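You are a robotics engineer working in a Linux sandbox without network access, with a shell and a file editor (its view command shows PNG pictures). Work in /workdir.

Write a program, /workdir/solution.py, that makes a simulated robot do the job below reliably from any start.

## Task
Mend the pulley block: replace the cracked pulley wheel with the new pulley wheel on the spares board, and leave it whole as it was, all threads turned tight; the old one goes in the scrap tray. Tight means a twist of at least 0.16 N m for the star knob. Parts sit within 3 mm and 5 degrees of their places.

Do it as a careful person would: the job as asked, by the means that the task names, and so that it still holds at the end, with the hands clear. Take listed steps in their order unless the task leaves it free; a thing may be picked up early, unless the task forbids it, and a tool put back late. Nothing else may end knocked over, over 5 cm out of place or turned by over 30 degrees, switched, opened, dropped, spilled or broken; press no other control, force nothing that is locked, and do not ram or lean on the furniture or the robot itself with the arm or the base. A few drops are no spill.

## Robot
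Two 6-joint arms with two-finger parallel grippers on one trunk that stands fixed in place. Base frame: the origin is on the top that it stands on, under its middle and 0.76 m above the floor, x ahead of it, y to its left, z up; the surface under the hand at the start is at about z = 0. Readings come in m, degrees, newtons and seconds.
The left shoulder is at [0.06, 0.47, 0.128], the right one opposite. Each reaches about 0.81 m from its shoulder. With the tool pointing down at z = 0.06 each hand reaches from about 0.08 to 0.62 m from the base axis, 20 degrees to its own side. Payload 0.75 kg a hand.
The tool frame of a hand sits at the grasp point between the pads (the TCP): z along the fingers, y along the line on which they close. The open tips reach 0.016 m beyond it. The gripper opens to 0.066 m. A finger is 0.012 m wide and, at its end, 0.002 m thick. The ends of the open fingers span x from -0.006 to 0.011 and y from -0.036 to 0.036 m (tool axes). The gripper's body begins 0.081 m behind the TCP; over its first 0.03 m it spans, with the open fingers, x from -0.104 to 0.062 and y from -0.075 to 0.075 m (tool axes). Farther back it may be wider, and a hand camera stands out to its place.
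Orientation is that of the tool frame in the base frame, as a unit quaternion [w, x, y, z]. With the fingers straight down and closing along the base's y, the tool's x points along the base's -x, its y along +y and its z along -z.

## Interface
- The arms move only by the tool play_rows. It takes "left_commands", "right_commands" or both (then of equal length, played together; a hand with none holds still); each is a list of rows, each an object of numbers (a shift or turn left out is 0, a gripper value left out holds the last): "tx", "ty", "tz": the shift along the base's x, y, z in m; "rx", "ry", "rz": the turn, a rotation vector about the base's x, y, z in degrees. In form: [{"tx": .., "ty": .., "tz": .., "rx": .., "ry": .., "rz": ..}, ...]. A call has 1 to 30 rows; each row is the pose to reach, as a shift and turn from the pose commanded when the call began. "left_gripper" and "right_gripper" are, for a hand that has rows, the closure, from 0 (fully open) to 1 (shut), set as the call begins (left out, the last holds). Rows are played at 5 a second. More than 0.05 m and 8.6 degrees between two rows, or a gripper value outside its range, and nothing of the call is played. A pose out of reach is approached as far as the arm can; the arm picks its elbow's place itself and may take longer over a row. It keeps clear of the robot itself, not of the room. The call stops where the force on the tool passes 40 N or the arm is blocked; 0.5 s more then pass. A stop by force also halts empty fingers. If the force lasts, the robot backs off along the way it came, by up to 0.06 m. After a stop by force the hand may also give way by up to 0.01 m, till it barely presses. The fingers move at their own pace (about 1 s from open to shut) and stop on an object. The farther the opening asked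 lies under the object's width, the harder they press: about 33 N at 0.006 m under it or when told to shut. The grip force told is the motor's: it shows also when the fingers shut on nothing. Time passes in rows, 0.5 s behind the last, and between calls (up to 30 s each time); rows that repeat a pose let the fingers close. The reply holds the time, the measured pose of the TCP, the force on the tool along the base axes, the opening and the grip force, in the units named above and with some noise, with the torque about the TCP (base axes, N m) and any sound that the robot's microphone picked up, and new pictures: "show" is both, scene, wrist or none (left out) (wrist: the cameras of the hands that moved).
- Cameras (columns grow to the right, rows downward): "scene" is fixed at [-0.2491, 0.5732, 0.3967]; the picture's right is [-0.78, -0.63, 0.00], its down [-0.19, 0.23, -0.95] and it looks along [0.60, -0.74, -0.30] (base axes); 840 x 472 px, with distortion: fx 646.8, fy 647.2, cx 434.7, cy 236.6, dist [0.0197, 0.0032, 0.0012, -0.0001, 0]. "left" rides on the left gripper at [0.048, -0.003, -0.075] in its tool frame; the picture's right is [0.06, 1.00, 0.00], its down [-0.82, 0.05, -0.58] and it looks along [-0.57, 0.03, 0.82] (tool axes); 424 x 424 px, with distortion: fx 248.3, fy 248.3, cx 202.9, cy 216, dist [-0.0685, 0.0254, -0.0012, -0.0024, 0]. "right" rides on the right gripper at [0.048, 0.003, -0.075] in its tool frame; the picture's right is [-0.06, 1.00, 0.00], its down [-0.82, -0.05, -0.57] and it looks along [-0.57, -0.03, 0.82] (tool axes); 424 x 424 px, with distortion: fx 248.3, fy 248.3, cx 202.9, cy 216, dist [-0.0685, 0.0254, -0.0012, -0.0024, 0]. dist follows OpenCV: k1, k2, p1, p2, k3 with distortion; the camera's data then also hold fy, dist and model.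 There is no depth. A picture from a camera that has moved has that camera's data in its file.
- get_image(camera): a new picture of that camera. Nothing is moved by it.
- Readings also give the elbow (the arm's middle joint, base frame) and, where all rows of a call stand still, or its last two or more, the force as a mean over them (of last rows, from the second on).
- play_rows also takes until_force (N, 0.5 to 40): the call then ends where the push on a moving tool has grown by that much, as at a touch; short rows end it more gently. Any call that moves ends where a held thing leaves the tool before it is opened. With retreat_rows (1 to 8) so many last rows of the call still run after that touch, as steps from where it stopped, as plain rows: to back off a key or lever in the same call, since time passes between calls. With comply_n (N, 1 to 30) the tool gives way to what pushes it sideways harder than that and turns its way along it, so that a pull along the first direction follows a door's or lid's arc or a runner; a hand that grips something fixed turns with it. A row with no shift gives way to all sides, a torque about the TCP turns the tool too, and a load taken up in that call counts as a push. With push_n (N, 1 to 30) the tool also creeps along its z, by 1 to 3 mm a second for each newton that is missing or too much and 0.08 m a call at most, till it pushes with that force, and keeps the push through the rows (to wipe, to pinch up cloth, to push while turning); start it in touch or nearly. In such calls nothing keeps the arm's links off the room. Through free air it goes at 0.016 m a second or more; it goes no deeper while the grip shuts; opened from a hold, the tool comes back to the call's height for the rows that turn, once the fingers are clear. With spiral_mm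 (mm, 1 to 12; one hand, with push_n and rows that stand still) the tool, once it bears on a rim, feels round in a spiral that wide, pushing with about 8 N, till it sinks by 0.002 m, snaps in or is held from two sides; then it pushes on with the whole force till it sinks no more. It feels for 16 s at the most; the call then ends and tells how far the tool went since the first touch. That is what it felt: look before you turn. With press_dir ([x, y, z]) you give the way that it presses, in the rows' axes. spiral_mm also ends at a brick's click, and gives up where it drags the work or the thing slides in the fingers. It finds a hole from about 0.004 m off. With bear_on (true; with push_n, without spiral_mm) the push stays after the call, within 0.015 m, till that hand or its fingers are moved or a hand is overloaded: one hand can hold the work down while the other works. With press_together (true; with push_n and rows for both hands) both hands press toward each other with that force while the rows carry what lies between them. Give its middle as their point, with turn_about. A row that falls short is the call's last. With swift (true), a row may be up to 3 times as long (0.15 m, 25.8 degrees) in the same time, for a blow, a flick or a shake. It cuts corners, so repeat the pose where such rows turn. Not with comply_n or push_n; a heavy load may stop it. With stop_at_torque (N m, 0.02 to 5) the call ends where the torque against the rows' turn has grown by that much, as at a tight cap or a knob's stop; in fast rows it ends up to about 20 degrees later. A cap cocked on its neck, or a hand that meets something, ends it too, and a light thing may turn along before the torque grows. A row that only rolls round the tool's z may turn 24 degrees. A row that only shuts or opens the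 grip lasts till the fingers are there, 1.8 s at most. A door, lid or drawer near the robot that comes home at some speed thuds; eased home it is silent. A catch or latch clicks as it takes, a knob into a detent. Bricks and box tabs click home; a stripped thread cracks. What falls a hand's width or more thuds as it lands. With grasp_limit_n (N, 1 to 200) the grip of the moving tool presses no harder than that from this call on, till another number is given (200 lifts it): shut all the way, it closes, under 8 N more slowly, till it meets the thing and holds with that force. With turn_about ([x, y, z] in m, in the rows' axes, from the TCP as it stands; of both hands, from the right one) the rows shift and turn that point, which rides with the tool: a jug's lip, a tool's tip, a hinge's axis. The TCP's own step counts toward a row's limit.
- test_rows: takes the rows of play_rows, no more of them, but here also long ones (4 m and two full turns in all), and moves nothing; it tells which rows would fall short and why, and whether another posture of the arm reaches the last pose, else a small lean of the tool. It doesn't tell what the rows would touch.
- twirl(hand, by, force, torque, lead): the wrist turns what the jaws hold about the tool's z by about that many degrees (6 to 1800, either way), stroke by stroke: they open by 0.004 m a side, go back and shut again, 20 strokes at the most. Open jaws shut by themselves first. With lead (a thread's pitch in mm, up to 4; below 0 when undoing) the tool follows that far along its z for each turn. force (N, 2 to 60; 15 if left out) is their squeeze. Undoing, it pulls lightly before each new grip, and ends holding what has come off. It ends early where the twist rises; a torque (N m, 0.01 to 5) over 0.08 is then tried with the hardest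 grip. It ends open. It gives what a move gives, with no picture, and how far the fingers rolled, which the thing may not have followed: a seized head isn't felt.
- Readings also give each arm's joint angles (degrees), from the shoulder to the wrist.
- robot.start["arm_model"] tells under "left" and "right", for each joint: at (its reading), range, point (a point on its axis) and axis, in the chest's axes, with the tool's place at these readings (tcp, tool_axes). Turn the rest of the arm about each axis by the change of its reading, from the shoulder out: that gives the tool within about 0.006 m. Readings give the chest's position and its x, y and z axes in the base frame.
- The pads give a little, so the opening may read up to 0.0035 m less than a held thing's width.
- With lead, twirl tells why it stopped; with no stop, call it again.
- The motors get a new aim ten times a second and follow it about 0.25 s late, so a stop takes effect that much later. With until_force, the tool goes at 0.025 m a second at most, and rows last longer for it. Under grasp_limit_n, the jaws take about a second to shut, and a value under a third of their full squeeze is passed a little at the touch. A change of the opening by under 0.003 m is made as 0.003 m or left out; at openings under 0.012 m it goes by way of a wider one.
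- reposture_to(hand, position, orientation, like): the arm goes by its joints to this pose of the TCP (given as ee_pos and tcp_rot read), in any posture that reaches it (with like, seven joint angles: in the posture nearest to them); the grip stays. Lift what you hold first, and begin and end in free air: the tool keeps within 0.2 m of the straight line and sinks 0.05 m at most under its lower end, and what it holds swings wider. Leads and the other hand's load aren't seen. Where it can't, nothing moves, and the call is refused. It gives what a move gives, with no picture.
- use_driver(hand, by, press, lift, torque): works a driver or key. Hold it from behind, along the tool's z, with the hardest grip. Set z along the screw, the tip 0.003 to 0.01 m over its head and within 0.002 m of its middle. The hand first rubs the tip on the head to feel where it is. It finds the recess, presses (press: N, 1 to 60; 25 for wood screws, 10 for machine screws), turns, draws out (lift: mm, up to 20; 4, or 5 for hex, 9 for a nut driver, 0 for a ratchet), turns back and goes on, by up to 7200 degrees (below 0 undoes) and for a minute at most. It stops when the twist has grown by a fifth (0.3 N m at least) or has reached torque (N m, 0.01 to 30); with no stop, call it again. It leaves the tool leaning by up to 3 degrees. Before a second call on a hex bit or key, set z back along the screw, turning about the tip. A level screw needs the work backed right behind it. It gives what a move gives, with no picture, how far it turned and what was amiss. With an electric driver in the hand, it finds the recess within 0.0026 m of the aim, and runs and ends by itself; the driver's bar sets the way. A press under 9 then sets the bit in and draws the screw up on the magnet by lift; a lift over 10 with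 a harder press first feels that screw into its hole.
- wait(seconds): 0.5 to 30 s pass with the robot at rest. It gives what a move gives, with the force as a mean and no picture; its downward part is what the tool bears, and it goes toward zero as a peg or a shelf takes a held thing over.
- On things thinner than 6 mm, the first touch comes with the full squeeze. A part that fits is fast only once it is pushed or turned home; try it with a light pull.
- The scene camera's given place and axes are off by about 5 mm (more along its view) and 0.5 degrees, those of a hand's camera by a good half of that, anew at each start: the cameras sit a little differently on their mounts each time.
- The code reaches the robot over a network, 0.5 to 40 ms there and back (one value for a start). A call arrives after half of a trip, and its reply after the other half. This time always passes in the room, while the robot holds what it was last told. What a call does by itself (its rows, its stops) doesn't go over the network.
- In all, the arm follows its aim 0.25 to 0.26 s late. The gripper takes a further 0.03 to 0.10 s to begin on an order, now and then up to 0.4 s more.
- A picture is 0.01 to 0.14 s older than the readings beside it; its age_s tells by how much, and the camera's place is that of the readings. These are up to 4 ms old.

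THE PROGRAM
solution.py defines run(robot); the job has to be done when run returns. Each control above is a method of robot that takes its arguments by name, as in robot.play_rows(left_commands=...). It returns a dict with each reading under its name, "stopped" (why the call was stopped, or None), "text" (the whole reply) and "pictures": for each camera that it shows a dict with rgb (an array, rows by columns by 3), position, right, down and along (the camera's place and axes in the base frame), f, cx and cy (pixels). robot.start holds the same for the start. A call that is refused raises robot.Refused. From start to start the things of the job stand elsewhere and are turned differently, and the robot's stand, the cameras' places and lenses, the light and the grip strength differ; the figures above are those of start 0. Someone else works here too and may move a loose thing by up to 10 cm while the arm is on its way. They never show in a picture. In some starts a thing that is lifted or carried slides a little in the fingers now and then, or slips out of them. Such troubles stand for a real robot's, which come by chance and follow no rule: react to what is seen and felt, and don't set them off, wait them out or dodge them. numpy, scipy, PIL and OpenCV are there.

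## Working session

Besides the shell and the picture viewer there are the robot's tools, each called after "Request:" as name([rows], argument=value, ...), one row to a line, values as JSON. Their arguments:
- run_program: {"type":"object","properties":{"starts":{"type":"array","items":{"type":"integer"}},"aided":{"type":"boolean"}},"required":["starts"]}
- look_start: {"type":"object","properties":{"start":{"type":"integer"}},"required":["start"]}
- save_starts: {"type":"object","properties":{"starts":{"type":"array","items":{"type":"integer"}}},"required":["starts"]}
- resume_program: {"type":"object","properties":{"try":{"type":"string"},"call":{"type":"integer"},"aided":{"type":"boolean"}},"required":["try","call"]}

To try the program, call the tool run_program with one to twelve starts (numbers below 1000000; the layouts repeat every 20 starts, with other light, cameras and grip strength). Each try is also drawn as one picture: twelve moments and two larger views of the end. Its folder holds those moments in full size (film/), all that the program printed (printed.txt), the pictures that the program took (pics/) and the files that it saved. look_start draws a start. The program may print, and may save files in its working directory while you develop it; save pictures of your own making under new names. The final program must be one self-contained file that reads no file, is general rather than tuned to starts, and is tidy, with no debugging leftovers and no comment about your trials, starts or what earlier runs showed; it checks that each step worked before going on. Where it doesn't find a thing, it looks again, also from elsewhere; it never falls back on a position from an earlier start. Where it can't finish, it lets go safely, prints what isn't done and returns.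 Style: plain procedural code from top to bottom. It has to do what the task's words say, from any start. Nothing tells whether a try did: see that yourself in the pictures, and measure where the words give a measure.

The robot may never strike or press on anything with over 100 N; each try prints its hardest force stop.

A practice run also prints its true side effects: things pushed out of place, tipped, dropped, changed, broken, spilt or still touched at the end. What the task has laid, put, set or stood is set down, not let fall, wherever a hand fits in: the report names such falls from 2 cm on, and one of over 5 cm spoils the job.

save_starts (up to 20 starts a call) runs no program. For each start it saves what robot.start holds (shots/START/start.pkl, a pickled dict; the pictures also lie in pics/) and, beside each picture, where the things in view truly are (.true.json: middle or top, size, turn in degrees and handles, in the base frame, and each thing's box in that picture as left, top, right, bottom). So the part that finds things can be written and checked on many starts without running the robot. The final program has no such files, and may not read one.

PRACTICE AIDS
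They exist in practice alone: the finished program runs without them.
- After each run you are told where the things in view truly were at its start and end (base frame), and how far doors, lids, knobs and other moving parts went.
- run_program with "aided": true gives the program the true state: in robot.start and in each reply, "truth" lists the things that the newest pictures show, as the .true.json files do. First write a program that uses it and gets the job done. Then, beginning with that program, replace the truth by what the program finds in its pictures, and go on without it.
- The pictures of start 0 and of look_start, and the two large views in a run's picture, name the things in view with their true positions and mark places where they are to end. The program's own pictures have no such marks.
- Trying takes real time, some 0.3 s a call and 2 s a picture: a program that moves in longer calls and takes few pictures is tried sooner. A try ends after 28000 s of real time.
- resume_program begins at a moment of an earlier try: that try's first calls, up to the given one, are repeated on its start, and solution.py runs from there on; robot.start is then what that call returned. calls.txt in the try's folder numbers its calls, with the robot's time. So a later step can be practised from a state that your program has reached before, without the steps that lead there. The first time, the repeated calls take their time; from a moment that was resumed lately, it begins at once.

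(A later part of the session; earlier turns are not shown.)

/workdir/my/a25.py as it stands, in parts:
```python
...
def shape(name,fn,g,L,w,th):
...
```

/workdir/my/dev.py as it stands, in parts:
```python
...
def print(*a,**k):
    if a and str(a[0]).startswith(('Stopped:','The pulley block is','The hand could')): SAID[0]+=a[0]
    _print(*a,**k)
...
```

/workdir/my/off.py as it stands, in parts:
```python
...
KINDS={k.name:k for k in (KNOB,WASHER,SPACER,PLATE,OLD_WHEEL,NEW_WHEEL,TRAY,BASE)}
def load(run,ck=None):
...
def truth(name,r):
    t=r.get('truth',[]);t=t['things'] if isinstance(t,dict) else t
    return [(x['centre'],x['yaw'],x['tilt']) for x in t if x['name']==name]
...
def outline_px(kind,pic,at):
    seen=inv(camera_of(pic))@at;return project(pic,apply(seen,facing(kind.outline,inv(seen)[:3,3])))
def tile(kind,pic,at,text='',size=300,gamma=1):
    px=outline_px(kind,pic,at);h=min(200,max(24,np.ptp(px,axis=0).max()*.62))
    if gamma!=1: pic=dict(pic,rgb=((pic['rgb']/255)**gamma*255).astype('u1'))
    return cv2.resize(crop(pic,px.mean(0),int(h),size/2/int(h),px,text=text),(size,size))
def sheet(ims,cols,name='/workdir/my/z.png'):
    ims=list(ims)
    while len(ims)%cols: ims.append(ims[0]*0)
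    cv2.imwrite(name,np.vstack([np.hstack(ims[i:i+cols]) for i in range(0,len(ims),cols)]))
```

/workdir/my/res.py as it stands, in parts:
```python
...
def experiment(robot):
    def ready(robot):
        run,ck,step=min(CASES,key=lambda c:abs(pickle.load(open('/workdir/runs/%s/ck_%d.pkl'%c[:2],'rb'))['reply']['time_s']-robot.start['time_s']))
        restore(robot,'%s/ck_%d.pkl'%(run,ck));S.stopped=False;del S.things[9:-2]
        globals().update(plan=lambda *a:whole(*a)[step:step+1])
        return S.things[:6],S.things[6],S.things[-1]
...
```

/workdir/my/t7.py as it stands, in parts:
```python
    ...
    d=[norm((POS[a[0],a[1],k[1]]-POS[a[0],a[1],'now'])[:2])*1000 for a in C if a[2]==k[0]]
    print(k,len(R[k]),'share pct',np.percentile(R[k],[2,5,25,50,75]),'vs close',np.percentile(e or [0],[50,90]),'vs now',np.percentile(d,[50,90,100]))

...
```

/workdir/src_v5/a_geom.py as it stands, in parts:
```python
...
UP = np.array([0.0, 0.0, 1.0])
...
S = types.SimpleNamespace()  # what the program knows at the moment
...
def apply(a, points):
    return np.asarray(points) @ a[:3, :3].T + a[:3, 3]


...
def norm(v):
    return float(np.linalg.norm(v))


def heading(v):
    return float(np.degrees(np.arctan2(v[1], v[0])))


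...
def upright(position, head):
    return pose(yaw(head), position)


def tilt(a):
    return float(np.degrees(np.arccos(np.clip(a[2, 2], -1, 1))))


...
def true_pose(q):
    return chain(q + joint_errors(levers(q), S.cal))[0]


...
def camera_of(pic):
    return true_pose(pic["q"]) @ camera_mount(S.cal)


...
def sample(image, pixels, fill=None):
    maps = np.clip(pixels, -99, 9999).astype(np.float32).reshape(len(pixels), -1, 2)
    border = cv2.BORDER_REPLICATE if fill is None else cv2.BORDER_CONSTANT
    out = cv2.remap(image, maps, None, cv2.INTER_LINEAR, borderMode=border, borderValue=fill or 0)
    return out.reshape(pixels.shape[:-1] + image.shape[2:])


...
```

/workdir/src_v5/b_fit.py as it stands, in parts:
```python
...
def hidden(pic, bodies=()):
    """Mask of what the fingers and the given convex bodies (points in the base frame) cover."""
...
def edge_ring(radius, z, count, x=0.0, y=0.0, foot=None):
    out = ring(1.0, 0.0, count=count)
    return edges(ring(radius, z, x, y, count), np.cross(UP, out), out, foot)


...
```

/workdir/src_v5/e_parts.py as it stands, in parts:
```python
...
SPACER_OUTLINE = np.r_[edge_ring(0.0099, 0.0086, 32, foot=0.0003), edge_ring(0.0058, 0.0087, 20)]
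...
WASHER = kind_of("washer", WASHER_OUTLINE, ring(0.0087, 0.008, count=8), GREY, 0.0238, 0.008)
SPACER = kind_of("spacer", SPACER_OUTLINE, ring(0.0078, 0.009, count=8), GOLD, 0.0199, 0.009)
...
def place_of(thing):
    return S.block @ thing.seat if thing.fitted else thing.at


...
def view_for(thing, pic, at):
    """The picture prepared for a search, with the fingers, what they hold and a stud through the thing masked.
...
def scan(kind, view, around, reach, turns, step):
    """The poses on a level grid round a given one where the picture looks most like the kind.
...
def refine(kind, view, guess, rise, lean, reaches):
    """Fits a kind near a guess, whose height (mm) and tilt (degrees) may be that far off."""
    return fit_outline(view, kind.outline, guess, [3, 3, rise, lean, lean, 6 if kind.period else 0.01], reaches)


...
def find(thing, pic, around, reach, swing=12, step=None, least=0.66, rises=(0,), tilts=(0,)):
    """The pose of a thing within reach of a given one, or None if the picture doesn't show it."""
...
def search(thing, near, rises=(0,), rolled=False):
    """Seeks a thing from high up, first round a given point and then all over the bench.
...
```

```bash
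cd /workdir && cat > my/cast.py <<'E'
import glob,pickle,numpy as np
rows=[]
for f in glob.glob('shots/*/start.pkl'):
    st=pickle.load(open(f,'rb'));n=f.split('/')[1]
    rgb=st['pictures']['right']['rgb'].astype(float)
    m=np.median(rgb[40:300].reshape(-1,3),0)
    rows.append((int(n),m,np.percentile(rgb[40:300,:,0],99)))
for f in glob.glob('runs/0[23][0-9]_start1[0-9][0-9]/log.pkl'):
    try: st,log=pickle.load(open(f,'rb'))
    except Exception as e: continue
    if 'pictures' not in st or 'right' not in st['pictures']: continue
    rgb=st['pictures']['right']['rgb'].astype(float)
    m=np.median(rgb[40:300].reshape(-1,3),0)
    rows.append((int(f.split('start')[1].split('/')[0]),m,np.percentile(rgb[40:300,:,0],99)))
seen=set()
for n,m,p in sorted(rows,key=lambda r:r[1][2]/r[1][0]):
    if n in seen: continue
    seen.add(n);print(n,m,'%.2f %.2f'%(m[1]/m[0],m[2]/m[0]),p,end=' | ')
E
python3 my/cast.py; echo; cat my/e31.py; python3 - <<'E'
import pickle
T=pickle.load(open('/workdir/runs/036_start12/tests.pkl','rb'))
print(len(T))
for t in T[:6]: print(t)
E
```

```text
16 [125. 103.  70.] 0.82 0.56 162.0 | 107 [137. 108.  78.] 0.79 0.57 183.0 | 1003 [139. 112.  81.] 0.81 0.58 185.0 | 1019 [170. 138. 101.] 0.81 0.59 255.0 | 122 [137. 110.  82.] 0.80 0.60 175.0 | 1002 [163. 137.  99.] 0.84 0.61 211.0 | 116 [155. 128.  95.] 0.83 0.61 237.0 | 1017 [148. 128.  91.] 0.86 0.61 207.0 | 17 [162. 138. 100.] 0.85 0.62 230.0 | 137 [179.5 152.  111. ] 0.85 0.62 251.0 | 125 [131. 111.  82.] 0.85 0.63 178.0 | 1016 [129. 111.  81.] 0.86 0.63 175.0 | 110 [159. 132. 100.] 0.83 0.63 247.0 | 4 [137. 118.  87.] 0.86 0.64 178.0 | 2 [154. 130.  98.] 0.84 0.64 200.0 | 115 [139. 118.  89.] 0.85 0.64 205.0 | 136 [137. 116.  88.] 0.85 0.64 189.0 | 1008 [160. 135. 103.] 0.84 0.64 254.0 | 14 [163.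 136. 105.] 0.83 0.64 246.0 | 1010 [137. 114.  89.] 0.83 0.65 180.0 | 117 [137. 118.  89.] 0.86 0.65 180.0 | 1011 [164. 138. 107.] 0.84 0.65 251.0 | 135 [130. 110.  85.] 0.85 0.65 186.0 | 103 [170. 145. 112.] 0.85 0.66 210.0 | 119 [176. 153. 116.] 0.87 0.66 249.0 | 13 [131. 114.  87.] 0.87 0.66 186.0 | 1005 [161. 139. 107.] 0.86 0.66 231.0 | 109 [165. 144. 110.] 0.87 0.67 212.0 | 133 [147. 126.  98.] 0.86 0.67 208.0 | 3 [163. 141. 109.] 0.87 0.67 201.0 | 118 [136. 115.  91.] 0.85 0.67 235.0 | 0 [133. 117.  89.] 0.88 0.67 176.0 | 113 [167. 143. 112.] 0.86 0.67 225.0 | 8 [128. 111.  86.] 0.87 0.67 231.0 | 1009 [168. 147. 113.] 0.88 0.67 240.0 | 108 [132. 116.  89.] 0.88 0.67 175.0 | 11 [151. 133. 102.] 0.88 0.68 244.0 | 18 [148. 127. 100.] 0.86 0.68 224.0 | 126 [139. 123.  94.] 0.88 0.68 180.0 | 120 [159. 143. 108.] 0.90 0.68 228.0 | 128 [159. 140. 108.] 0.88 0.68 254.0 | 114 [147. 129. 100.] 0.88 0.68 206.0 | 6 [139. 120.  95.] 0.86 0.68 191.0 | 129 [133. 118.  91.] 0.89 0.68 194.0 | 9 [144. 129.  99.] 0.90 0.69 248.0 | 1018 [154. 134. 106.] 0.87 0.69 206.0 | 1015 [153. 137. 106.] 0.90 0.69 235.0 | 124 [129. 114.  90.] 0.88 0.70 176.0 | 106 [133. 118.  93.] 0.89 0.70 177.0 | 1000 [159. 142. 113.] 0.89 0.71 207.0 | 1013 [167. 152. 119.] 0.91 0.71 225.0 | 131 [133. 119.  95.] 0.89 0.71 173.0 | 12 [117. 103.  84.] 0.88 0.72 166.0 | 112 [128. 114.  92.] 0.89 0.72 177.0 | 111 [157. 143. 113.] 0.91 0.72 201.0 | 1014 [122. 110.  88.] 0.90 0.72 168.0 | 127 [130. 115.  94.] 0.88 0.72 178.0 | 132 [157. 141. 114.] 0.90 0.73 208.0 | 123 [139. 123. 101.] 0.88 0.73 230.0 | 7 [133. 118.  97.] 0.89 0.73 250.0 | 1 [121. 109.  90.] 0.90 0.74 176.0 | 1012 [141. 130. 105.] 0.92 0.74 182.0 | 19 [122. 112.  91.] 0.92 0.75 173.0 | 15 [147. 132. 110.] 0.90 0.75 190.0 | 5 [154. 142. 116.] 0.92 0.75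 194.0 | 1001 [146. 129. 110.] 0.88 0.75 209.0 | 1006 [153. 142. 117.] 0.93 0.76 203.0 | 1004 [141. 128. 108.] 0.91 0.77 193.0 | 104 [127. 115.  98.] 0.91 0.77 177.0 | 134 [133.5 124.  104. ] 0.93 0.78 186.0 | 10 [124. 112.  97.] 0.90 0.78 172.0 | 1007 [128. 119. 101.] 0.93 0.79 179.0 | 105 [106. 100.  84.] 0.94 0.79 145.0 | 121 [147. 137. 118.] 0.93 0.80 210.0 | 130 [ 83. 109. 114.] 1.31 1.37 119.0 | 
def experiment(robot):
    start_up(robot);clear_left_arm()
    out=[]
    for direction in (-120,-90,-60,-30,0,30):
      for z in (.018,.125):
       for lean in (-30,-15,0,15,30):
        for rel in range(-180,180,30):
            head=direction+180+rel;rs=np.arange(.22,.035,-.01)
            T=[pose(pointing_down(head,lean),yaw(direction)[:,0]*x+z*UP) for x in rs]
            if abs(joints_near(T[8],[0,20,100,0,60,0])[5])>160 or (z>.1 and lean not in(0,30)): continue
            S.verge=upright([0,-1,0],-90)
            try: path=line(S.goal,at_height(T[0],.2))
            except Trouble: continue
            first=chain(S.aim)[0];pre=[chain(q)[0] for q in path[len(path)//4::max(1,len(path)//4)]][:5]
            try: r=robot.r.test_rows(right_commands=[row_of(gap(t,first)) for t in pre+T])
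            except robot.Refused as e: out.append((direction,z,lean,rel,len(pre),'REFUSED '+str(e)));continue
            out.append((direction,z,lean,rel,len(pre),r['text']))
    pickle.dump(out,open('tests.pkl','wb'));_print({k:v for k,v in r.items() if k!='pictures'})
439
(-120, 0.018, -30, -180, 4, 'right hand would fall short: row 4, 5, 6, 7, 8, 9, 10, 11, 12, 13, 14, 15, 16, 17, 18, 19, 20, 21, 22, 23 (row 4: joint 6 at its end (1 is at the shoulder); short by 0.031 m and 70.0 degrees; no clear posture reaches the last pose from here)')
(-120, 0.018, -30, -150, 4, 'right hand would fall short: row 3, 4, 5, 6, 7, 8, 9, 10, 11, 12, 13, 14, 15, 16, 17, 18, 19, 20, 21, 22, 23 (row 3: joint 6 at its end (1 is at the shoulder); short by 0.039 m and 81.0 degrees; no clear posture reaches the last pose from here)')
(-120, 0.018, -30, -120, 4, 'right hand would fall short: row 3, 4, 5, 18, 19, 20, 21, 22, 23 (row 3: joint 6 at its end (1 is at the shoulder); short by 0.03 m and 60.0 degrees; no clear posture reaches the last pose from here)')
(-120, 0.018, -30, -90, 4, "right hand would fall short: row 17, 18, 19, 20, 21, 22, 23 (row 17: the arm would meet the robot's body; short by 0.005 m and 0.0 degrees; no clear posture reaches the last pose from here)")
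(-120, 0.018, -30, -60, 4, "right hand would fall short: row 15, 16, 17, 18, 19, 20, 21, 22, 23 (row 15: the arm would meet the robot's body; short by 0.005 m and 0.0 degrees; no clear posture reaches the last pose from here)")
(-120, 0.018, -30, -30, 4, "right hand would fall short: row 16, 17, 18, 19, 20, 21, 22, 23 (row 16: the arm would meet the robot's body; short by 0.009 m and 0.0 degrees; no clear posture reaches the last pose from here)")
```

```bash
cd /workdir && python3 - <<'E'
import pickle,cv2,numpy as np
st,log=pickle.load(open('runs/035_start130/log.pkl','rb'))
P=st['pictures']
ims=[cv2.resize(P['scene']['rgb'],(754,424)),P['right']['rgb'],P['left']['rgb']]
a=np.hstack(ims)
ps=[r['pictures']['right']['rgb'] for n,_,_,r in log if 'right' in r.get('pictures',{})]
b=np.hstack(ps[:3]);b=np.pad(b,((0,0),(0,a.shape[1]-b.shape[1]),(0,0)))
cv2.imwrite('my/z.png',np.vstack([a,b])[...,::-1]);print(len(ps))
E
```

```text
5
```

View /workdir/my/z.png

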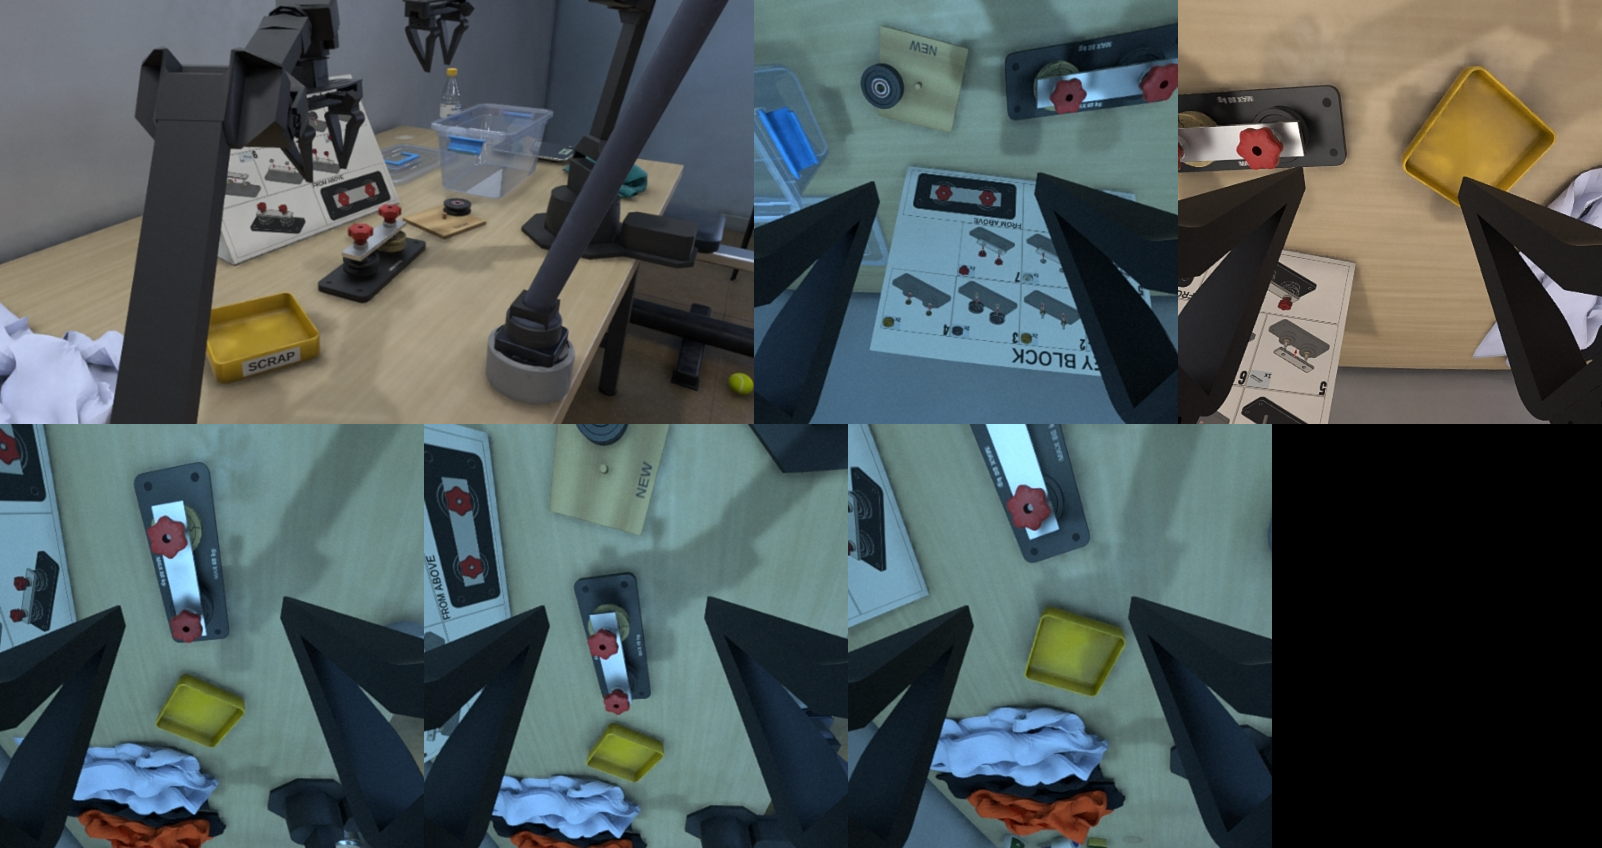

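```bash
cd /workdir && cat > my/cast.py <<'E'
import glob,pickle,numpy as np,sys
rows={}
def add(n,st):
    for c in ('left','right','scene'):
        if c not in st.get('pictures',{}): continue
        rgb=st['pictures'][c]['rgb'].astype(float)
        part=rgb[40:300] if c!='scene' else rgb[250:,250:560]
        import cv2
        g=rgb.mean(2).astype('f4');noise=np.median(np.abs(g-cv2.GaussianBlur(g,(0,0),1.5)))
        sharp=np.percentile(np.abs(cv2.Laplacian(cv2.GaussianBlur(g,(0,0),.8),cv2.CV_32F)),99.5)
        rows[(n,c)]=(np.median(part.reshape(-1,3),0),noise,sharp)
for f in glob.glob('shots/*/start.pkl'): add(int(f.split('/')[1]),pickle.load(open(f,'rb')))
for f in glob.glob('runs/0[23][0-9]_start1[0-9][0-9]/log.pkl'):
    try: st,log=pickle.load(open(f,'rb'))
    except Exception as e: continue
    add(int(f.split('start')[1].split('/')[0]),st)
for c in ('left','right','scene'):
    R=[(n,m,no,sh) for (n,cc),(m,no,sh) in rows.items() if cc==c]
    print(c,len(R))
    for name,key in (('g/r',lambda r:r[1][1]/r[1][0]),('b/r',lambda r:r[1][2]/r[1][0]),('lum',lambda r:r[1].mean()),('noise',lambda r:r[2]),('sharp',lambda r:r[3])):
        s=sorted(R,key=key);print('  ',name,[(r[0],round(float(key(r)),2)) for r in s[:4]+s[-4:]])
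E
python3 my/cast.py
```

```text
left 75
   g/r [(1018, 0.39), (18, 0.4), (7, 0.42), (125, 0.43), (17, 0.93), (9, 0.93), (1006, 0.95), (126, 0.96)]
   b/r [(10, 0.23), (1018, 0.23), (7, 0.25), (125, 0.25), (19, 0.74), (119, 0.74), (126, 0.77), (1006, 0.78)]
   lum [(137, 40.67), (107, 43.0), (112, 43.33), (14, 51.0), (1005, 149.33), (121, 152.0), (4, 157.67), (1009, 178.0)]
   noise [(0, 0.53), (14, 0.59), (115, 0.62), (1017, 0.64), (123, 1.74), (11, 1.79), (1003, 1.84), (116, 1.85)]
   sharp [(18, 17.53), (14, 17.75), (1018, 18.65), (1012, 19.2), (1000, 47.3), (1005, 48.78), (1009, 49.75), (113, 51.5)]
right 75
   g/r [(122, 0.8), (1003, 0.81), (107, 0.81), (1019, 0.81), (1007, 0.93), (121, 0.93), (105, 0.94), (130, 1.31)]
   b/r [(16, 0.56), (1003, 0.58), (1019, 0.59), (122, 0.6), (1007, 0.79), (105, 0.79), (121, 0.8), (130, 1.37)]
   lum [(105, 96.67), (16, 99.33), (12, 101.33), (130, 102.0), (1009, 142.67), (1013, 146.0), (137, 147.5), (119, 148.33)]
   noise [(103, 0.64), (124, 0.66), (0, 0.68), (112, 0.7), (18, 1.82), (9, 1.83), (15, 1.85), (117, 1.94)]
   sharp [(12, 15.42), (126, 18.81), (1006, 20.62), (1007, 20.85), (137, 48.05), (113, 48.43), (128, 52.35), (1013, 63.74)]
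scene 75
   g/r [(104, 0.79), (121, 0.8), (132, 0.82), (111, 0.82), (129, 0.93), (124, 0.94), (5, 0.94), (105, 0.97)]
   b/r [(104, 0.55), (111, 0.6), (121, 0.6), (17, 0.61), (129, 0.78), (130, 0.78), (1009, 0.8), (124, 0.83)]
   lum [(124, 58.0), (7, 68.67), (104, 80.33), (116, 81.67), (1006, 167.0), (1004, 175.0), (1000, 177.0), (18, 178.33)]
   noise [(125, 0.72), (3, 0.76), (130, 0.77), (105, 0.77), (15, 1.92), (17, 1.96), (119, 1.96), (110, 2.02)]
   sharp [(1018, 25.92), (19, 26.03), (130, 27.02), (116, 28.3), (121, 46.33), (14, 47.18), (1006, 48.23), (1007, 51.81)]
```

```bash
cd /workdir && cat > my/mast.py <<'E'
import pickle,re,numpy as np
T=pickle.load(open('/workdir/runs/036_start12/tests.pkl','rb'))
rs=np.arange(.22,.035,-.01)
tab={}
for d,z,lean,rel,n,text in T:
    m=re.search(r'row ([\d, ]+) \(row (\d+): ([^;]*)',text)
    if not m: v='ok' if 'REFUSED' not in text else 'RF'
    else:
        rows=[int(x) for x in m.group(1).split(',')];good=[i for i in range(len(rs)) if i+n+1 not in rows]
        why=m.group(3)
        v='--' if not good else '%2d'%round(rs[max(good)]*100)
        v+='b' if 'body' in why else 'j' if 'joint' in why else '?'
    tab[d,z,lean,rel]=v
for z in (.018,.125):
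  for lean in (-30,-15,0,15,30):
    if not any(k[1]==z and k[2]==lean for k in tab): continue
    print('z',z,'lean',lean,'  rel',' '.join('%4d'%r for r in range(-180,180,30)))
    for d in (-120,-90,-60,-30,0,30):
        print('   dir %5d        '%d,' '.join('%4s'%tab.get((d,z,lean,r),'') for r in range(-180,180,30)))
E
python3 my/mast.py
```

```text
z 0.018 lean -30   rel -180 -150 -120  -90  -60  -30    0   30   60   90  120  150
   dir  -120          --j  --j  10j  11b  13b  12b  19b  15b  13b  11b  10b  --j
   dir   -90          --j   8b  10b  11b  13b  12b  19b  13b  13b  11b  --j  --j
   dir   -60           5b   8b  10b  11b  13b  12b  19b  12b  13b  --j  --j     
   dir   -30           5b   8b  10b  11b  13b  12b  19b  12b  --j  --j  10b   8b
   dir     0           5b   8j  10j  11j  13j  12b  19b  --j  --j  11b  10b   8b
   dir    30                              13?  14b  --j  --j       11b  10b   8?
z 0.018 lean -15   rel -180 -150 -120  -90  -60  -30    0   30   60   90  120  150
   dir  -120          --j  --j       11b  12b   9b  17b  11b  12b  11b  10b  --j
   dir   -90                8b  10b  11b  12b   9b  16b  11b  12b  11b  --j  --j
   dir   -60           6b   8b  10b  11b  12b   9b  17b  10b  12b  --j  --j     
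   dir   -30           6b   8b  10b  11b  12b   9b  17b   9b  --j  --j        8b
   dir     0           5b   8b  10b  11b  12b   9b  16b  --j  --j       10b   8b
   dir    30           5?            11?  12?   9b  --j  --j       11b  10b   8?
z 0.018 lean 0   rel -180 -150 -120  -90  -60  -30    0   30   60   90  120  150
   dir  -120          --j  --j       11b  11b   8b  14b  12b  11b  11b  11b  --j
   dir   -90                    11b  11b  11b   8b  13b  12b  11b  11b  --j  --j
   dir   -60           9b   8b  11b  11b  11b   8b  13b  11b  11b  --j  --j     
   dir   -30           9b   8b  11b  11b  11b   8b  12b   9b  --j  --j        8b
   dir     0           9b   8b  11b  11b  11b   8b  12b  --j  --j       11b   8b
   dir    30           9b   8b  11b  11b  11b   9b  --j  --j       11b  11b   8b
z 0.018 lean 15   rel -180 -150 -120  -90  -60  -30    0   30   60   90  120  150
   dir  -120          --j            11b  10b   8b  11b  11b  10b  11b  --j  --j
   dir   -90                    12b  11b  10b   8b  10b  10b  10b  --j  --j  --j
   dir   -60          12b   9b  12b  11b  10b   7b   9b   9b  --j  --j  --j     
   dir   -30          12b   9b  12b  11b  10b   7b   8b  --j  --j             9b
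   dir     0          12b   9b  12b  11b  10b   7b  --j  --j            12b   9b
   dir    30          12b   9b  12b  11b  10b  --?  --j            11?  12?   9b
z 0.018 lean 30   rel -180 -150 -120  -90  -60  -30    0   30   60   90  120  150
   dir  -120          --j            11b  10b   7b   7b   7b  10b  11b  --j  --j
   dir   -90                    13b  11b  10b   7b   6b   7b  10b  --j  --j  --j
   dir   -60          13b  12b  13b  11b  10b   7b   5b   7b  --j  --j          
   dir   -30          13b  12b  13b  11b  10b   7b   5b  --j  --j            12b
   dir     0          13b  12b  13b  11b  10b   7b  --j  --j            13j  12b
   dir    30          13b  12b  13b  11b   9b  --j                      13?  15b
z 0.125 lean 0   rel -180 -150 -120  -90  -60  -30    0   30   60   90  120  150
   dir  -120          --j  --j       11b  11b  10b  14b  15b  11b  11b  11b  --j
   dir   -90                     6b   8b   9b   8b   5b  13b   9b   8b  --j  --j
   dir   -60           ok   6b   5b   7b   8b   6b   9b  10b   5b  --j  --j     
   dir   -30           ok   5b   5b   6b   6b   ok   9b   8b  --j  --j        ok
   dir     0           5b   ok   6b   6b   6b   ok   8b  --j  --j        6b   ok
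   dir    30           5?   4?   6?   7?   5?   8?  --j  --j        7?   5?   4?
z 0.125 lean 30   rel -180 -150 -120  -90  -60  -30    0   30   60   90  120  150
   dir  -120          --j            12b   9b   5b   ok   7b   7b   8b  --j  --j
   dir   -90                    11b  10b   7b   ok   ok   ok   5b  --j  --j  --j
   dir   -60          10b  10b  10b   8b   6b   ok   ok   ok  --j  --j  --j     
   dir   -30          10b   8b   9b   7b   5b   ok   ok  --j  --j             8b
   dir     0           9b   7b   8b   6b   5b   ok  --j  --j  --j        8j   8b
   dir    30          10b   8b   7b   5b   5b  --j                      10j  11b
```

```bash
cd /workdir && cat my/t119.py; cat my/show.py; ls runs/035_start119 | tr '\n' ' '; python3 - <<'E'
exec(open('/workdir/my/off.py').read())
P,log=load('035_start119',328)
for n,p in P.items():
    if n>328:
        t=truth('brass spacer',p['reply']);h=true_pose(p['q'])
        print(n,h[:3,3].round(3),round(heading(-h[:3,0])),round(p['opening'],3),[np.round(x[0],3).tolist() for x in t])
E
```

```text
exec(open('/workdir/my/off.py').read())
for run,ck,ns,p in (('032_start119',254,(275,281,285,293,297,301),(.2754,-.2503)),('026_start110',None,(286,),None)):
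    P,log=load(run,ck);th=[t for t in S.things if t.kind is SPACER][0];S.held=None
    for n in ns:
        pic=P[n]
        if p is None:
            t=truth('brass spacer',pic['reply']);p=min(t,key=lambda x:x[0][2])[0][:2]
        for z in (0,.01):
            a=upright([*p,z],0);t=time.time();r=find(th,pic,a,0.02)
            if r is None: print(n,z,None);continue
            px=project(pic,apply(inv(camera_of(pic)),apply(r,SPACER.face)));rgb=sample(smooth(pic),px[:,None])[:,0]
            print(n,z,r[:3,3]*1000,round(tilt(r),1),rgb[:,0].round(),(tint_of(rgb)/tint_of(S.bench))[:,1],'%.2fs'%(time.time()-t))
import sys,pickle,cv2,numpy as np
# show.py RUN cols crop(x0,y0,x1,y1|full) scale call...
st,log=pickle.load(open('runs/'+sys.argv[1]+'/log.pkl','rb'))
cols=int(sys.argv[2]);c=[0,0,424,424] if sys.argv[3]=='full' else list(map(int,sys.argv[3].split(',')));sc=float(sys.argv[4])
P={n:r['pictures']['right']['rgb'] for n,_,_,r in log if 'right' in r.get('pictures',{})}
ns=[]
for a in sys.argv[5:]:
    if '-' in a: lo,hi=map(int,a.split('-'));ns+=[n for n in P if lo<=n<=hi]
    else: ns.append(min(P,key=lambda n:abs(n-int(a))))
ims=[]
for n in ns:
    im=cv2.resize(P[n][c[1]:c[3],c[0]:c[2],::-1],None,fx=sc,fy=sc,interpolation=cv2.INTER_CUBIC if sc>1 else cv2.INTER_AREA).copy();cv2.putText(im,str(n),(4,16),0,.55,(0,255,255),1);ims.append(im)
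while len(ims)%cols: ims.append(ims[0]*0)
cv2.imwrite('my/z.png',np.vstack([np.hstack(ims[i:i+cols]) for i in range(0,len(ims),cols)]))
calls.txt ck_115.pkl ck_196.pkl ck_215.pkl ck_234.pkl ck_254.pkl ck_275.pkl ck_300.pkl ck_328.pkl ck_39.pkl film film.png log.pkl pics printed.txt solution.py 330 [ 0.24 -0.13  0.16] 115 0.064 [[0.187, -0.043, 0.046], [0.069, -0.142, 0.005]]
332 [ 0.07 -0.14  0.15] 116 0.064 [[0.187, -0.043, 0.046], [0.069, -0.142, 0.005]]
336 [ 0.07 -0.14  0.05] 115 0.035 [[0.06, -0.052, 0.005]]
338 [ 0.07 -0.14  0.15] 116 0.035 [[0.187, -0.043, 0.046], [0.06, -0.052, 0.005]]
340 [ 0.07 -0.16  0.25] 90 0.035 [[0.06, -0.052, 0.005]]
342 [ 0.06 -0.15  0.25] 20 0.035 [[0.187, -0.043, 0.046], [0.06, -0.052, 0.005]]
344 [ 0.09 -0.15  0.25] 150 0.035 [[0.187, -0.043, 0.046], [0.06, -0.052, 0.005]]
346 [ 0.14 -0.17  0.25] 90 0.035 [[0.187, -0.043, 0.046]]
348 [ 0.14 -0.32  0.25] 90 0.035 [[0.187, -0.043, 0.046], [0.06, -0.052, 0.005]]
350 [ 0.3  -0.17  0.25] 90 0.035 [[0.06, -0.052, 0.005]]
352 [ 0.29 -0.02  0.25] 63 0.035 [[0.187, -0.043, 0.046]]
354 [ 0.3  -0.32  0.25] 90 0.035 []
356 [0.26 0.03 0.25] 68 0.035 []
358 [0.23 0.03 0.14] 71 0.035 []
360 [ 0.3  -0.47  0.26] 90 0.035 [[0.187, -0.043, 0.046]]
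362 [ 0.3  -0.62  0.25] 90 0.035 [[0.187, -0.043, 0.046]]
```

```bash
cd /workdir && python3 my/show.py 035_start119 4 full 0.9 332 336 338 340 342 344 346 348
```

```text
(no output)
```

View /workdir/my/z.png

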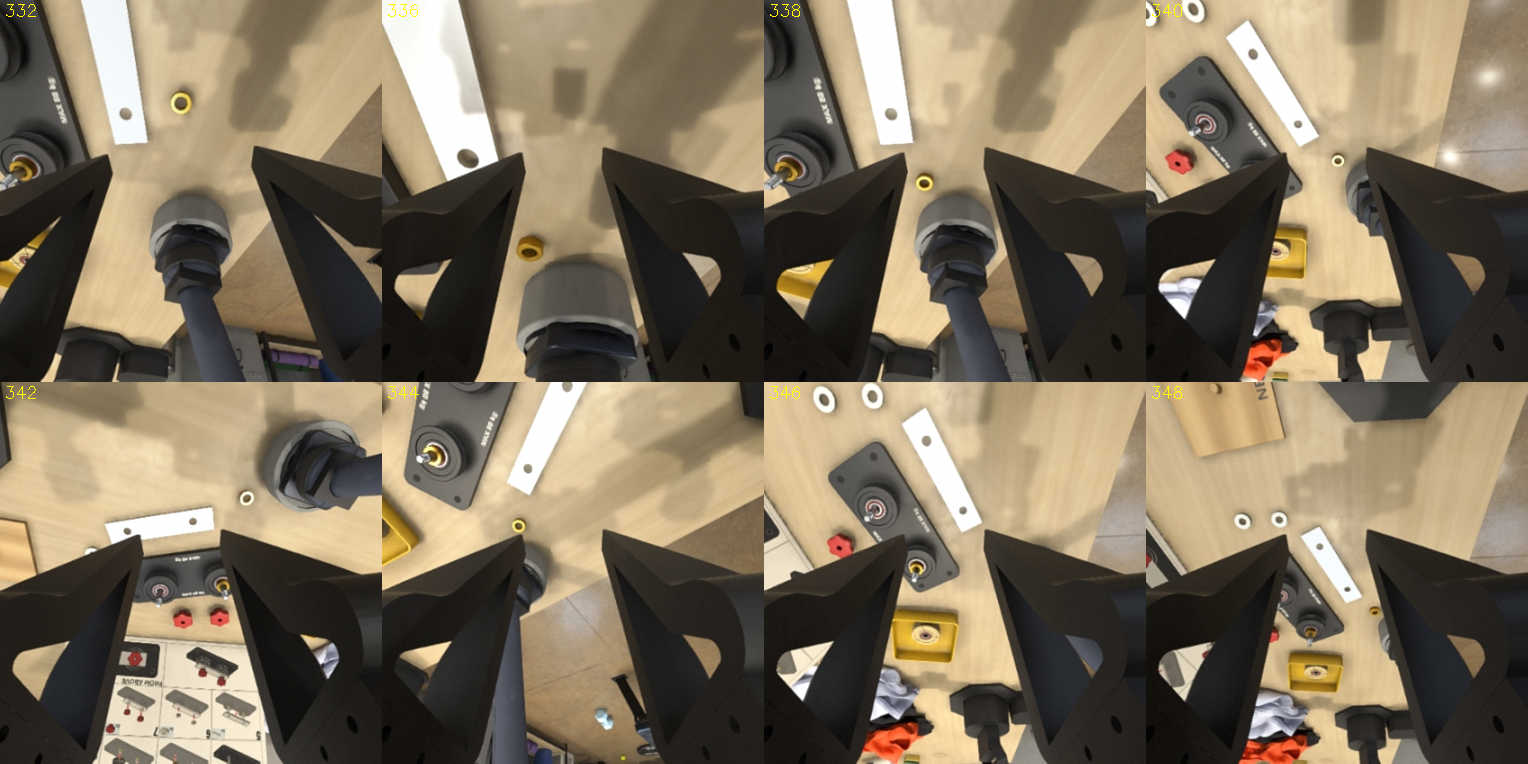

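```bash
cd /workdir && ls runs | grep -E '^0(2[6-9]|3[0-9])' | tr '\n' ' '; cat > my/ds.py <<'E'
exec(open('/workdir/my/off.py').read())
import os
# dataset of pictures with a small part flat on the bench
out=[]
for run in sorted(r for r in os.listdir('runs') if r[:3] in ('026','032','035')):
    cks=sorted(int(f.split('ck_')[1][:-4]) for f in glob.glob('runs/'+run+'/ck_*.pkl'))
    if not cks: continue
    P,log=load(run,cks[0])
    for n,p in P.items():
        if n<cks[0]: continue
        T=p['reply'].get('truth',[]);T=T['things'] if isinstance(T,dict) else T
        ck=max(c for c in cks if c<=n)
        things=[(x['name'],x['centre'],x['yaw'],x['tilt']) for x in T]
        pic={k:v for k,v in p.items() if k!='reply'}
        out.append((run,ck,n,pic,things,p['reply']['right_finger_force']))
print(len(out),set(t[0] for o in out for t in o[4]))
pickle.dump(out,open('/tmp/ds.pkl','wb'))
E
python3 my/ds.py; ls -la /tmp/ds.pkl; free -g
```

```text
026_start103 026_start104 026_start105 026_start106 026_start107 026_start108 026_start109 026_start110 026_start111 026_start112 026_start113 026_start114 027_start107 028_start9 029_start4 030_start17 031_start38 032_start115 032_start116 032_start117 032_start118 032_start119 032_start120 032_start121 032_start122 032_start123 032_start124 032_start125 032_start126 033_start121 034_start118 035_start119 035_start127 035_start128 035_start129 035_start130 035_start131 035_start132 035_start133 035_start134 035_start135 035_start136 035_start137 036_start12                total        used        free      shared  buff/cache   available
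Mem:               3           0           1           0           2           3
Swap:              0           0           0Traceback (most recent call last):
  File "/workdir/my/ds.py", line 13, in <module>
    things=[(x['name'],x['centre'],x['yaw'],x['tilt']) for x in T]
                       ~^^^^^^^^^^
KeyError: 'centre'
ls: cannot access '/tmp/ds.pkl': No such file or directory
```

```bash
cd /workdir && sed -i "s/for x in T\]/for x in T if 'centre' in x]/; s/x\['yaw'\],x\['tilt'\]/x.get('yaw',0),x.get('tilt',0)/" my/ds.py && python3 - <<'E'
s=open('/workdir/my/ds.py').read()
s=s.replace("        out.append(","        if not any(t[0] in ('brass spacer','washer','steel washer') and t[1][2]<.012 for t in things) and n%3: continue\n        pic['rgb']=cv2.imencode('.png',pic['rgb'])[1]\n        out.append(")
open('/workdir/my/ds.py','w').write(s)
E
time python3 my/ds.py; ls -la /tmp/ds.pkl
```

```text
1426 {'table box right latch', 'shorts', 'cracked pulley wheel', 'star knob', 'tee shirt', 'spares board', 'pulley wheel', 'pulley bracket', 'table box carry handle', 'lint roller', 'storage box', 'box lid', 'sports vest', 'scrap tray', 'table box left latch', 'nylon washer', 'cover plate', 'pulley block leaflet', 'brass spacer'}
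-rw-r--r-- 1 agent agent 347656089 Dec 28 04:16 /tmp/ds.pkl
real	0m27.448s
user	0m23.111s
sys	0m2.723s
```

```bash
cd /workdir && cat > my/ev.py <<'E'
exec(open('/workdir/my/off.py').read())
DS=pickle.load(open('/tmp/ds.pkl','rb'))
NAMES={'spacer':'brass spacer','washer':'nylon washer','star knob':'star knob','cover plate':'cover plate'}
_last=[None]
def setup(run,ck):
    if _last[0]!=(run,ck):
        vars(S).update(pickle.load(open('/workdir/runs/%s/ck_%d.pkl'%(run,ck),'rb')));_last[0]=(run,ck)
        for t in S.things: t.kind=KINDS[t.kind.name]
        S.tray=S.things[-2];S.held=None
        if not hasattr(S,'verge'): S.verge=upright([0,-1,0],-90)
def cases(kind,zmin=0,zmax=1):
    for run,ck,n,pic,things,force in DS:
        c=[t for t in things if t[0]==NAMES[kind.name] and t[1][2]<kind.height/2+.002 and t[3]<4]
        if not c or force>3: continue
        setup(run,ck)
        pic=dict(pic,rgb=cv2.imdecode(pic['rgb'],1));z=true_pose(pic['q'])[2,3]
        if not zmin<z<zmax: continue
        for t in c:
            at=upright([t[1][0],t[1][1],0],t[2]);px=outline_px(kind,pic,at)
            if (sample(hidden(pic),px[:,None],fill=1)==0).mean()<.95: continue
            same=[th for th in S.things if th.kind is kind]
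            th=min(same,key=lambda th:9 if th.at is None and len(same)>1 and kind is not SPACER else norm(place_of(th)[:2,3]-at[:2,3]) if kind is not SPACER else same.index(th))
            yield run,n,pic,at,th,z
E
cat > my/ev1.py <<'E'
exec(open('/workdir/my/ev.py').read())
V={'now':SPACER_OUTLINE,
 'top':np.r_[edge_ring(0.0099,0.0086,32),edge_ring(0.0058,0.0087,20)],
 'both':np.r_[edge_ring(0.0099,0.0086,28,foot=0.0003),edge_ring(0.0099,0.0086,16),edge_ring(0.0058,0.0087,16)],
 'top9':np.r_[edge_ring(0.0097,0.0088,32),edge_ring(0.0060,0.0088,20)],
 }
R={k:[] for k in V};tiles=[]
for run,n,pic,at,th,z in cases(SPACER):
    d=norm(camera_of(pic)[:3,3]-at[:3,3])
    if z>.2 or norm(true_pose(pic['q'])[:2,3]-at[:2,3])>.06: continue
    for k,o in V.items():
        SPACER.outline=o;view=view_for(th,pic,at)
        fits=[refine(SPACER,view,a,.5,.3,(4,3,2,2)) for a in scan(SPACER,view,at,.01,[np.eye(3)],SPACER.step)]
        b=max(fits,key=lambda f:f.good,default=None)
        R[k].append((z,b.share if b else 0,*((b.at[:2,3]-at[:2,3])*1000 if b else (9,9))))
        if k=='now': tiles.append((R[k][-1][1],tile(SPACER,pic,b.at if b else at,'%s %d %.2f'%(run[2:3]+run[-4:],n,R[k][-1][1]),240)))
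for k,r in R.items():
    r=np.array(r)
    for lo,hi in ((0,.1),(.1,.2)):
        s=r[(r[:,0]>lo)&(r[:,0]<hi)]
        print(k,lo,len(s),'share pct',np.percentile(s[:,1],[0,5,25,50,75]),'err',np.percentile(np.hypot(s[:,2],s[:,3]),[50,90,100]))
tiles.sort(key=lambda t:t[0]);sheet([t[1] for t in tiles[:18]],6)
E
time python3 my/ev1.py
```

```text
Traceback (most recent call last):
  File "/workdir/my/ev1.py", line 8, in <module>
    for run,n,pic,at,th,z in cases(SPACER):
                             ~~~~~^^^^^^^^
  File "<string>", line 22, in cases
  File "<string>", line 22, in <lambda>
ValueError: The truth value of an array with more than one element is ambiguous. Use a.any() or a.all()

real	0m1.247s
user	0m0.894s
sys	0m0.354s
```

View /workdir/my/z.png

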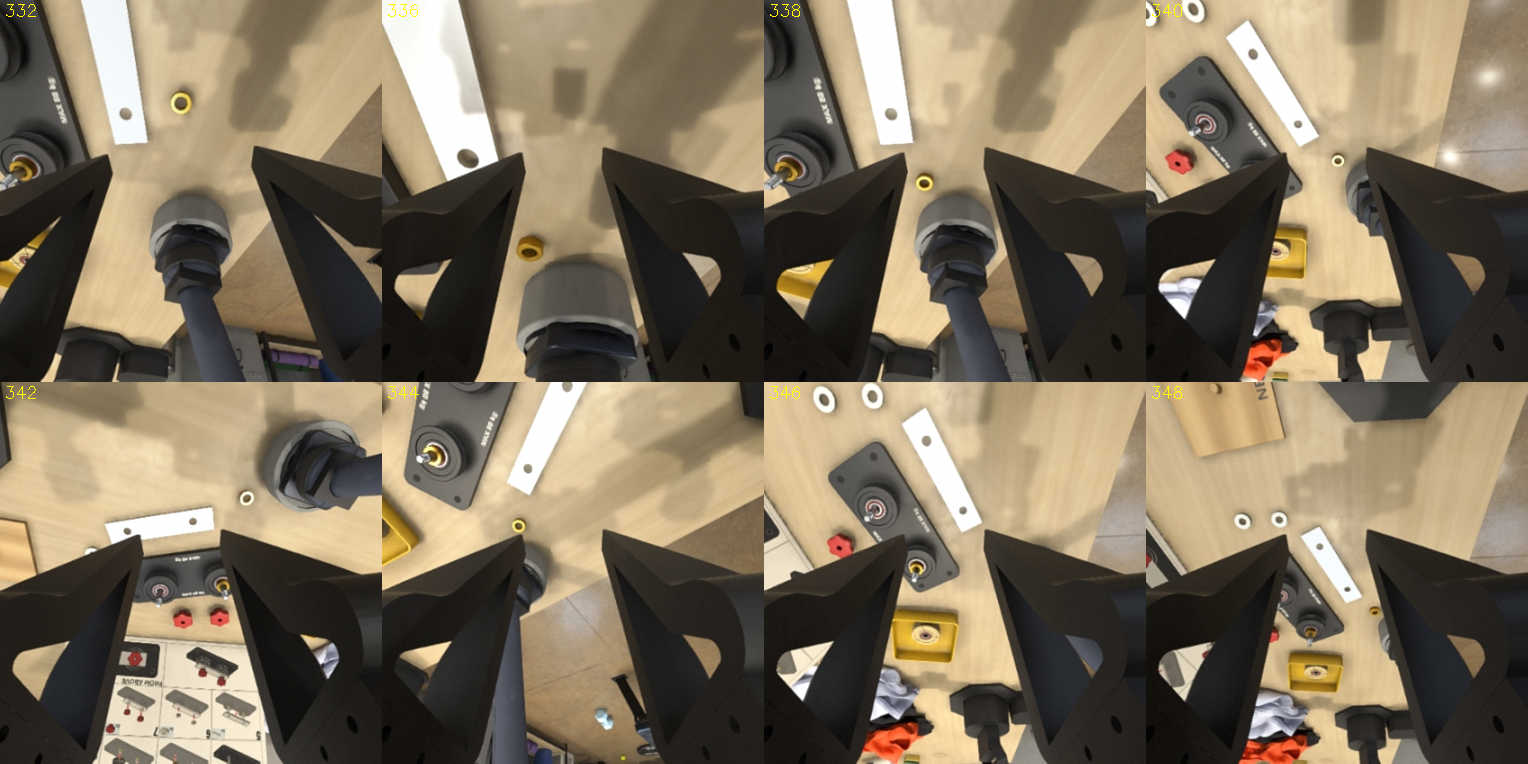

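```bash
cd /workdir && python3 - <<'E'
s=open('my/ev.py').read()
a=s.index("            th=min(same");b=s.index("            yield")
s=s[:a]+"            th=same[0] if kind is SPACER else min(same,key=lambda th:norm(place_of(th)[:2,3]-at[:2,3]))\n"+s[b:]
open('my/ev.py','w').write(s)
E
time python3 my/ev1.py
```

```text
now 0 34 share pct [0.29 0.73 0.81 0.83 0.88] err [ 7.24 10.41 11.28]
now 0.1 84 share pct [0.27 0.66 0.73 0.83 0.88] err [ 6.14 10.42 14.64]
top 0 34 share pct [0.35 0.56 0.67 0.72 0.78] err [ 7.34 10.64 12.36]
top 0.1 84 share pct [0.21 0.75 0.85 0.88 0.9 ] err [ 6.57 10.35 14.57]
both 0 34 share pct [0.32 0.68 0.75 0.8  0.85] err [ 7.24 10.8  12.93]
both 0.1 84 share pct [0.15 0.67 0.73 0.82 0.87] err [ 6.1  10.34 14.61]
top9 0 34 share pct [0.33 0.6  0.68 0.72 0.77] err [ 7.26 10.54 12.43]
top9 0.1 84 share pct [0.19 0.75 0.87 0.95 1.  ] err [ 6.3  10.43 14.63]
real	0m25.579s
user	0m24.749s
sys	0m0.486s
```

```bash
cd /workdir && sed -i 's/view,at,.01,/view,at,.02,/' my/ev1.py && python3 my/ev1.py
```

```text
now 0 34 share pct [0.73 0.73 0.81 0.83 0.88] err [ 7.24 10.79 14.25]
now 0.1 84 share pct [0.65 0.71 0.75 0.83 0.88] err [ 6.46 10.55 14.66]
top 0 34 share pct [0.52 0.59 0.67 0.73 0.78] err [ 7.34 10.64 14.08]
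top 0.1 84 share pct [0.69 0.77 0.85 0.88 0.92] err [ 6.57 10.46 14.61]
both 0 34 share pct [0.67 0.7  0.77 0.8  0.85] err [ 7.24 10.81 14.15]
both 0.1 84 share pct [0.63 0.68 0.73 0.82 0.87] err [ 6.45 10.51 14.63]
top9 0 34 share pct [0.56 0.63 0.68 0.72 0.76] err [ 7.26 10.62 14.23]
top9 0.1 84 share pct [0.71 0.77 0.88 0.96 1.  ] err [ 6.57 10.55 14.64]
```

View /workdir/my/z.png

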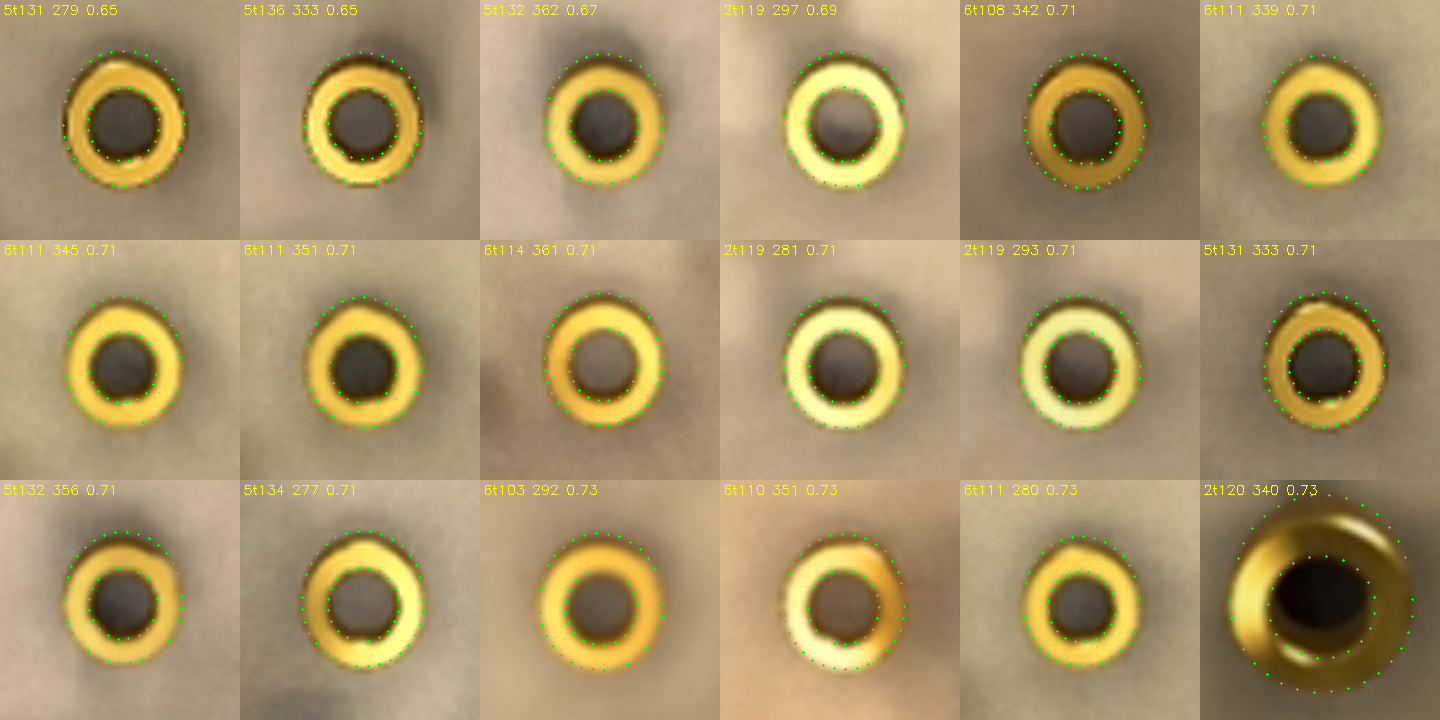

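```bash
cd /workdir && cat > my/ev2.py <<'E'
exec(open('/workdir/my/ev.py').read())
for kind in (SPACER,WASHER):
  out=[]
  for run,n,pic,at,th,z in cases(kind):
    if z>.2 or norm(true_pose(pic['q'])[:2,3]-at[:2,3])>.06: continue
    view=view_for(th,pic,at)
    b=max([refine(kind,view,a,.5,.3,(4,3,2,2)) for a in scan(kind,view,at,.02,[np.eye(3)],kind.step)],key=lambda f:f.good)
    r=b.at if b.share>=.8 else find(th,pic,b.at,.004,least=.55)
    out.append(b.share)
    if r is None: print(kind.name,run,n,'None',b.share)
    elif tilt(r)>2: print(kind.name,run,n,'z %.2f share %.2f tilt %.1f'%(z,b.share,tilt(r)),(apply(r,kind.height/2*UP)-apply(b.at,kind.height/2*UP))*1000)
  print(kind.name,len(out),np.percentile(out,[0,5,25,50]))
E
time python3 my/ev2.py
```

```text
spacer 026_start108 342 z 0.15 share 0.71 tilt 12.1 [0.38 0.63 1.7 ]
spacer 117 [0.65 0.71 0.75 0.83]
washer 139 [0.75 0.78 0.83 0.87]
real	0m35.695s
user	0m34.753s
sys	0m0.602s
```

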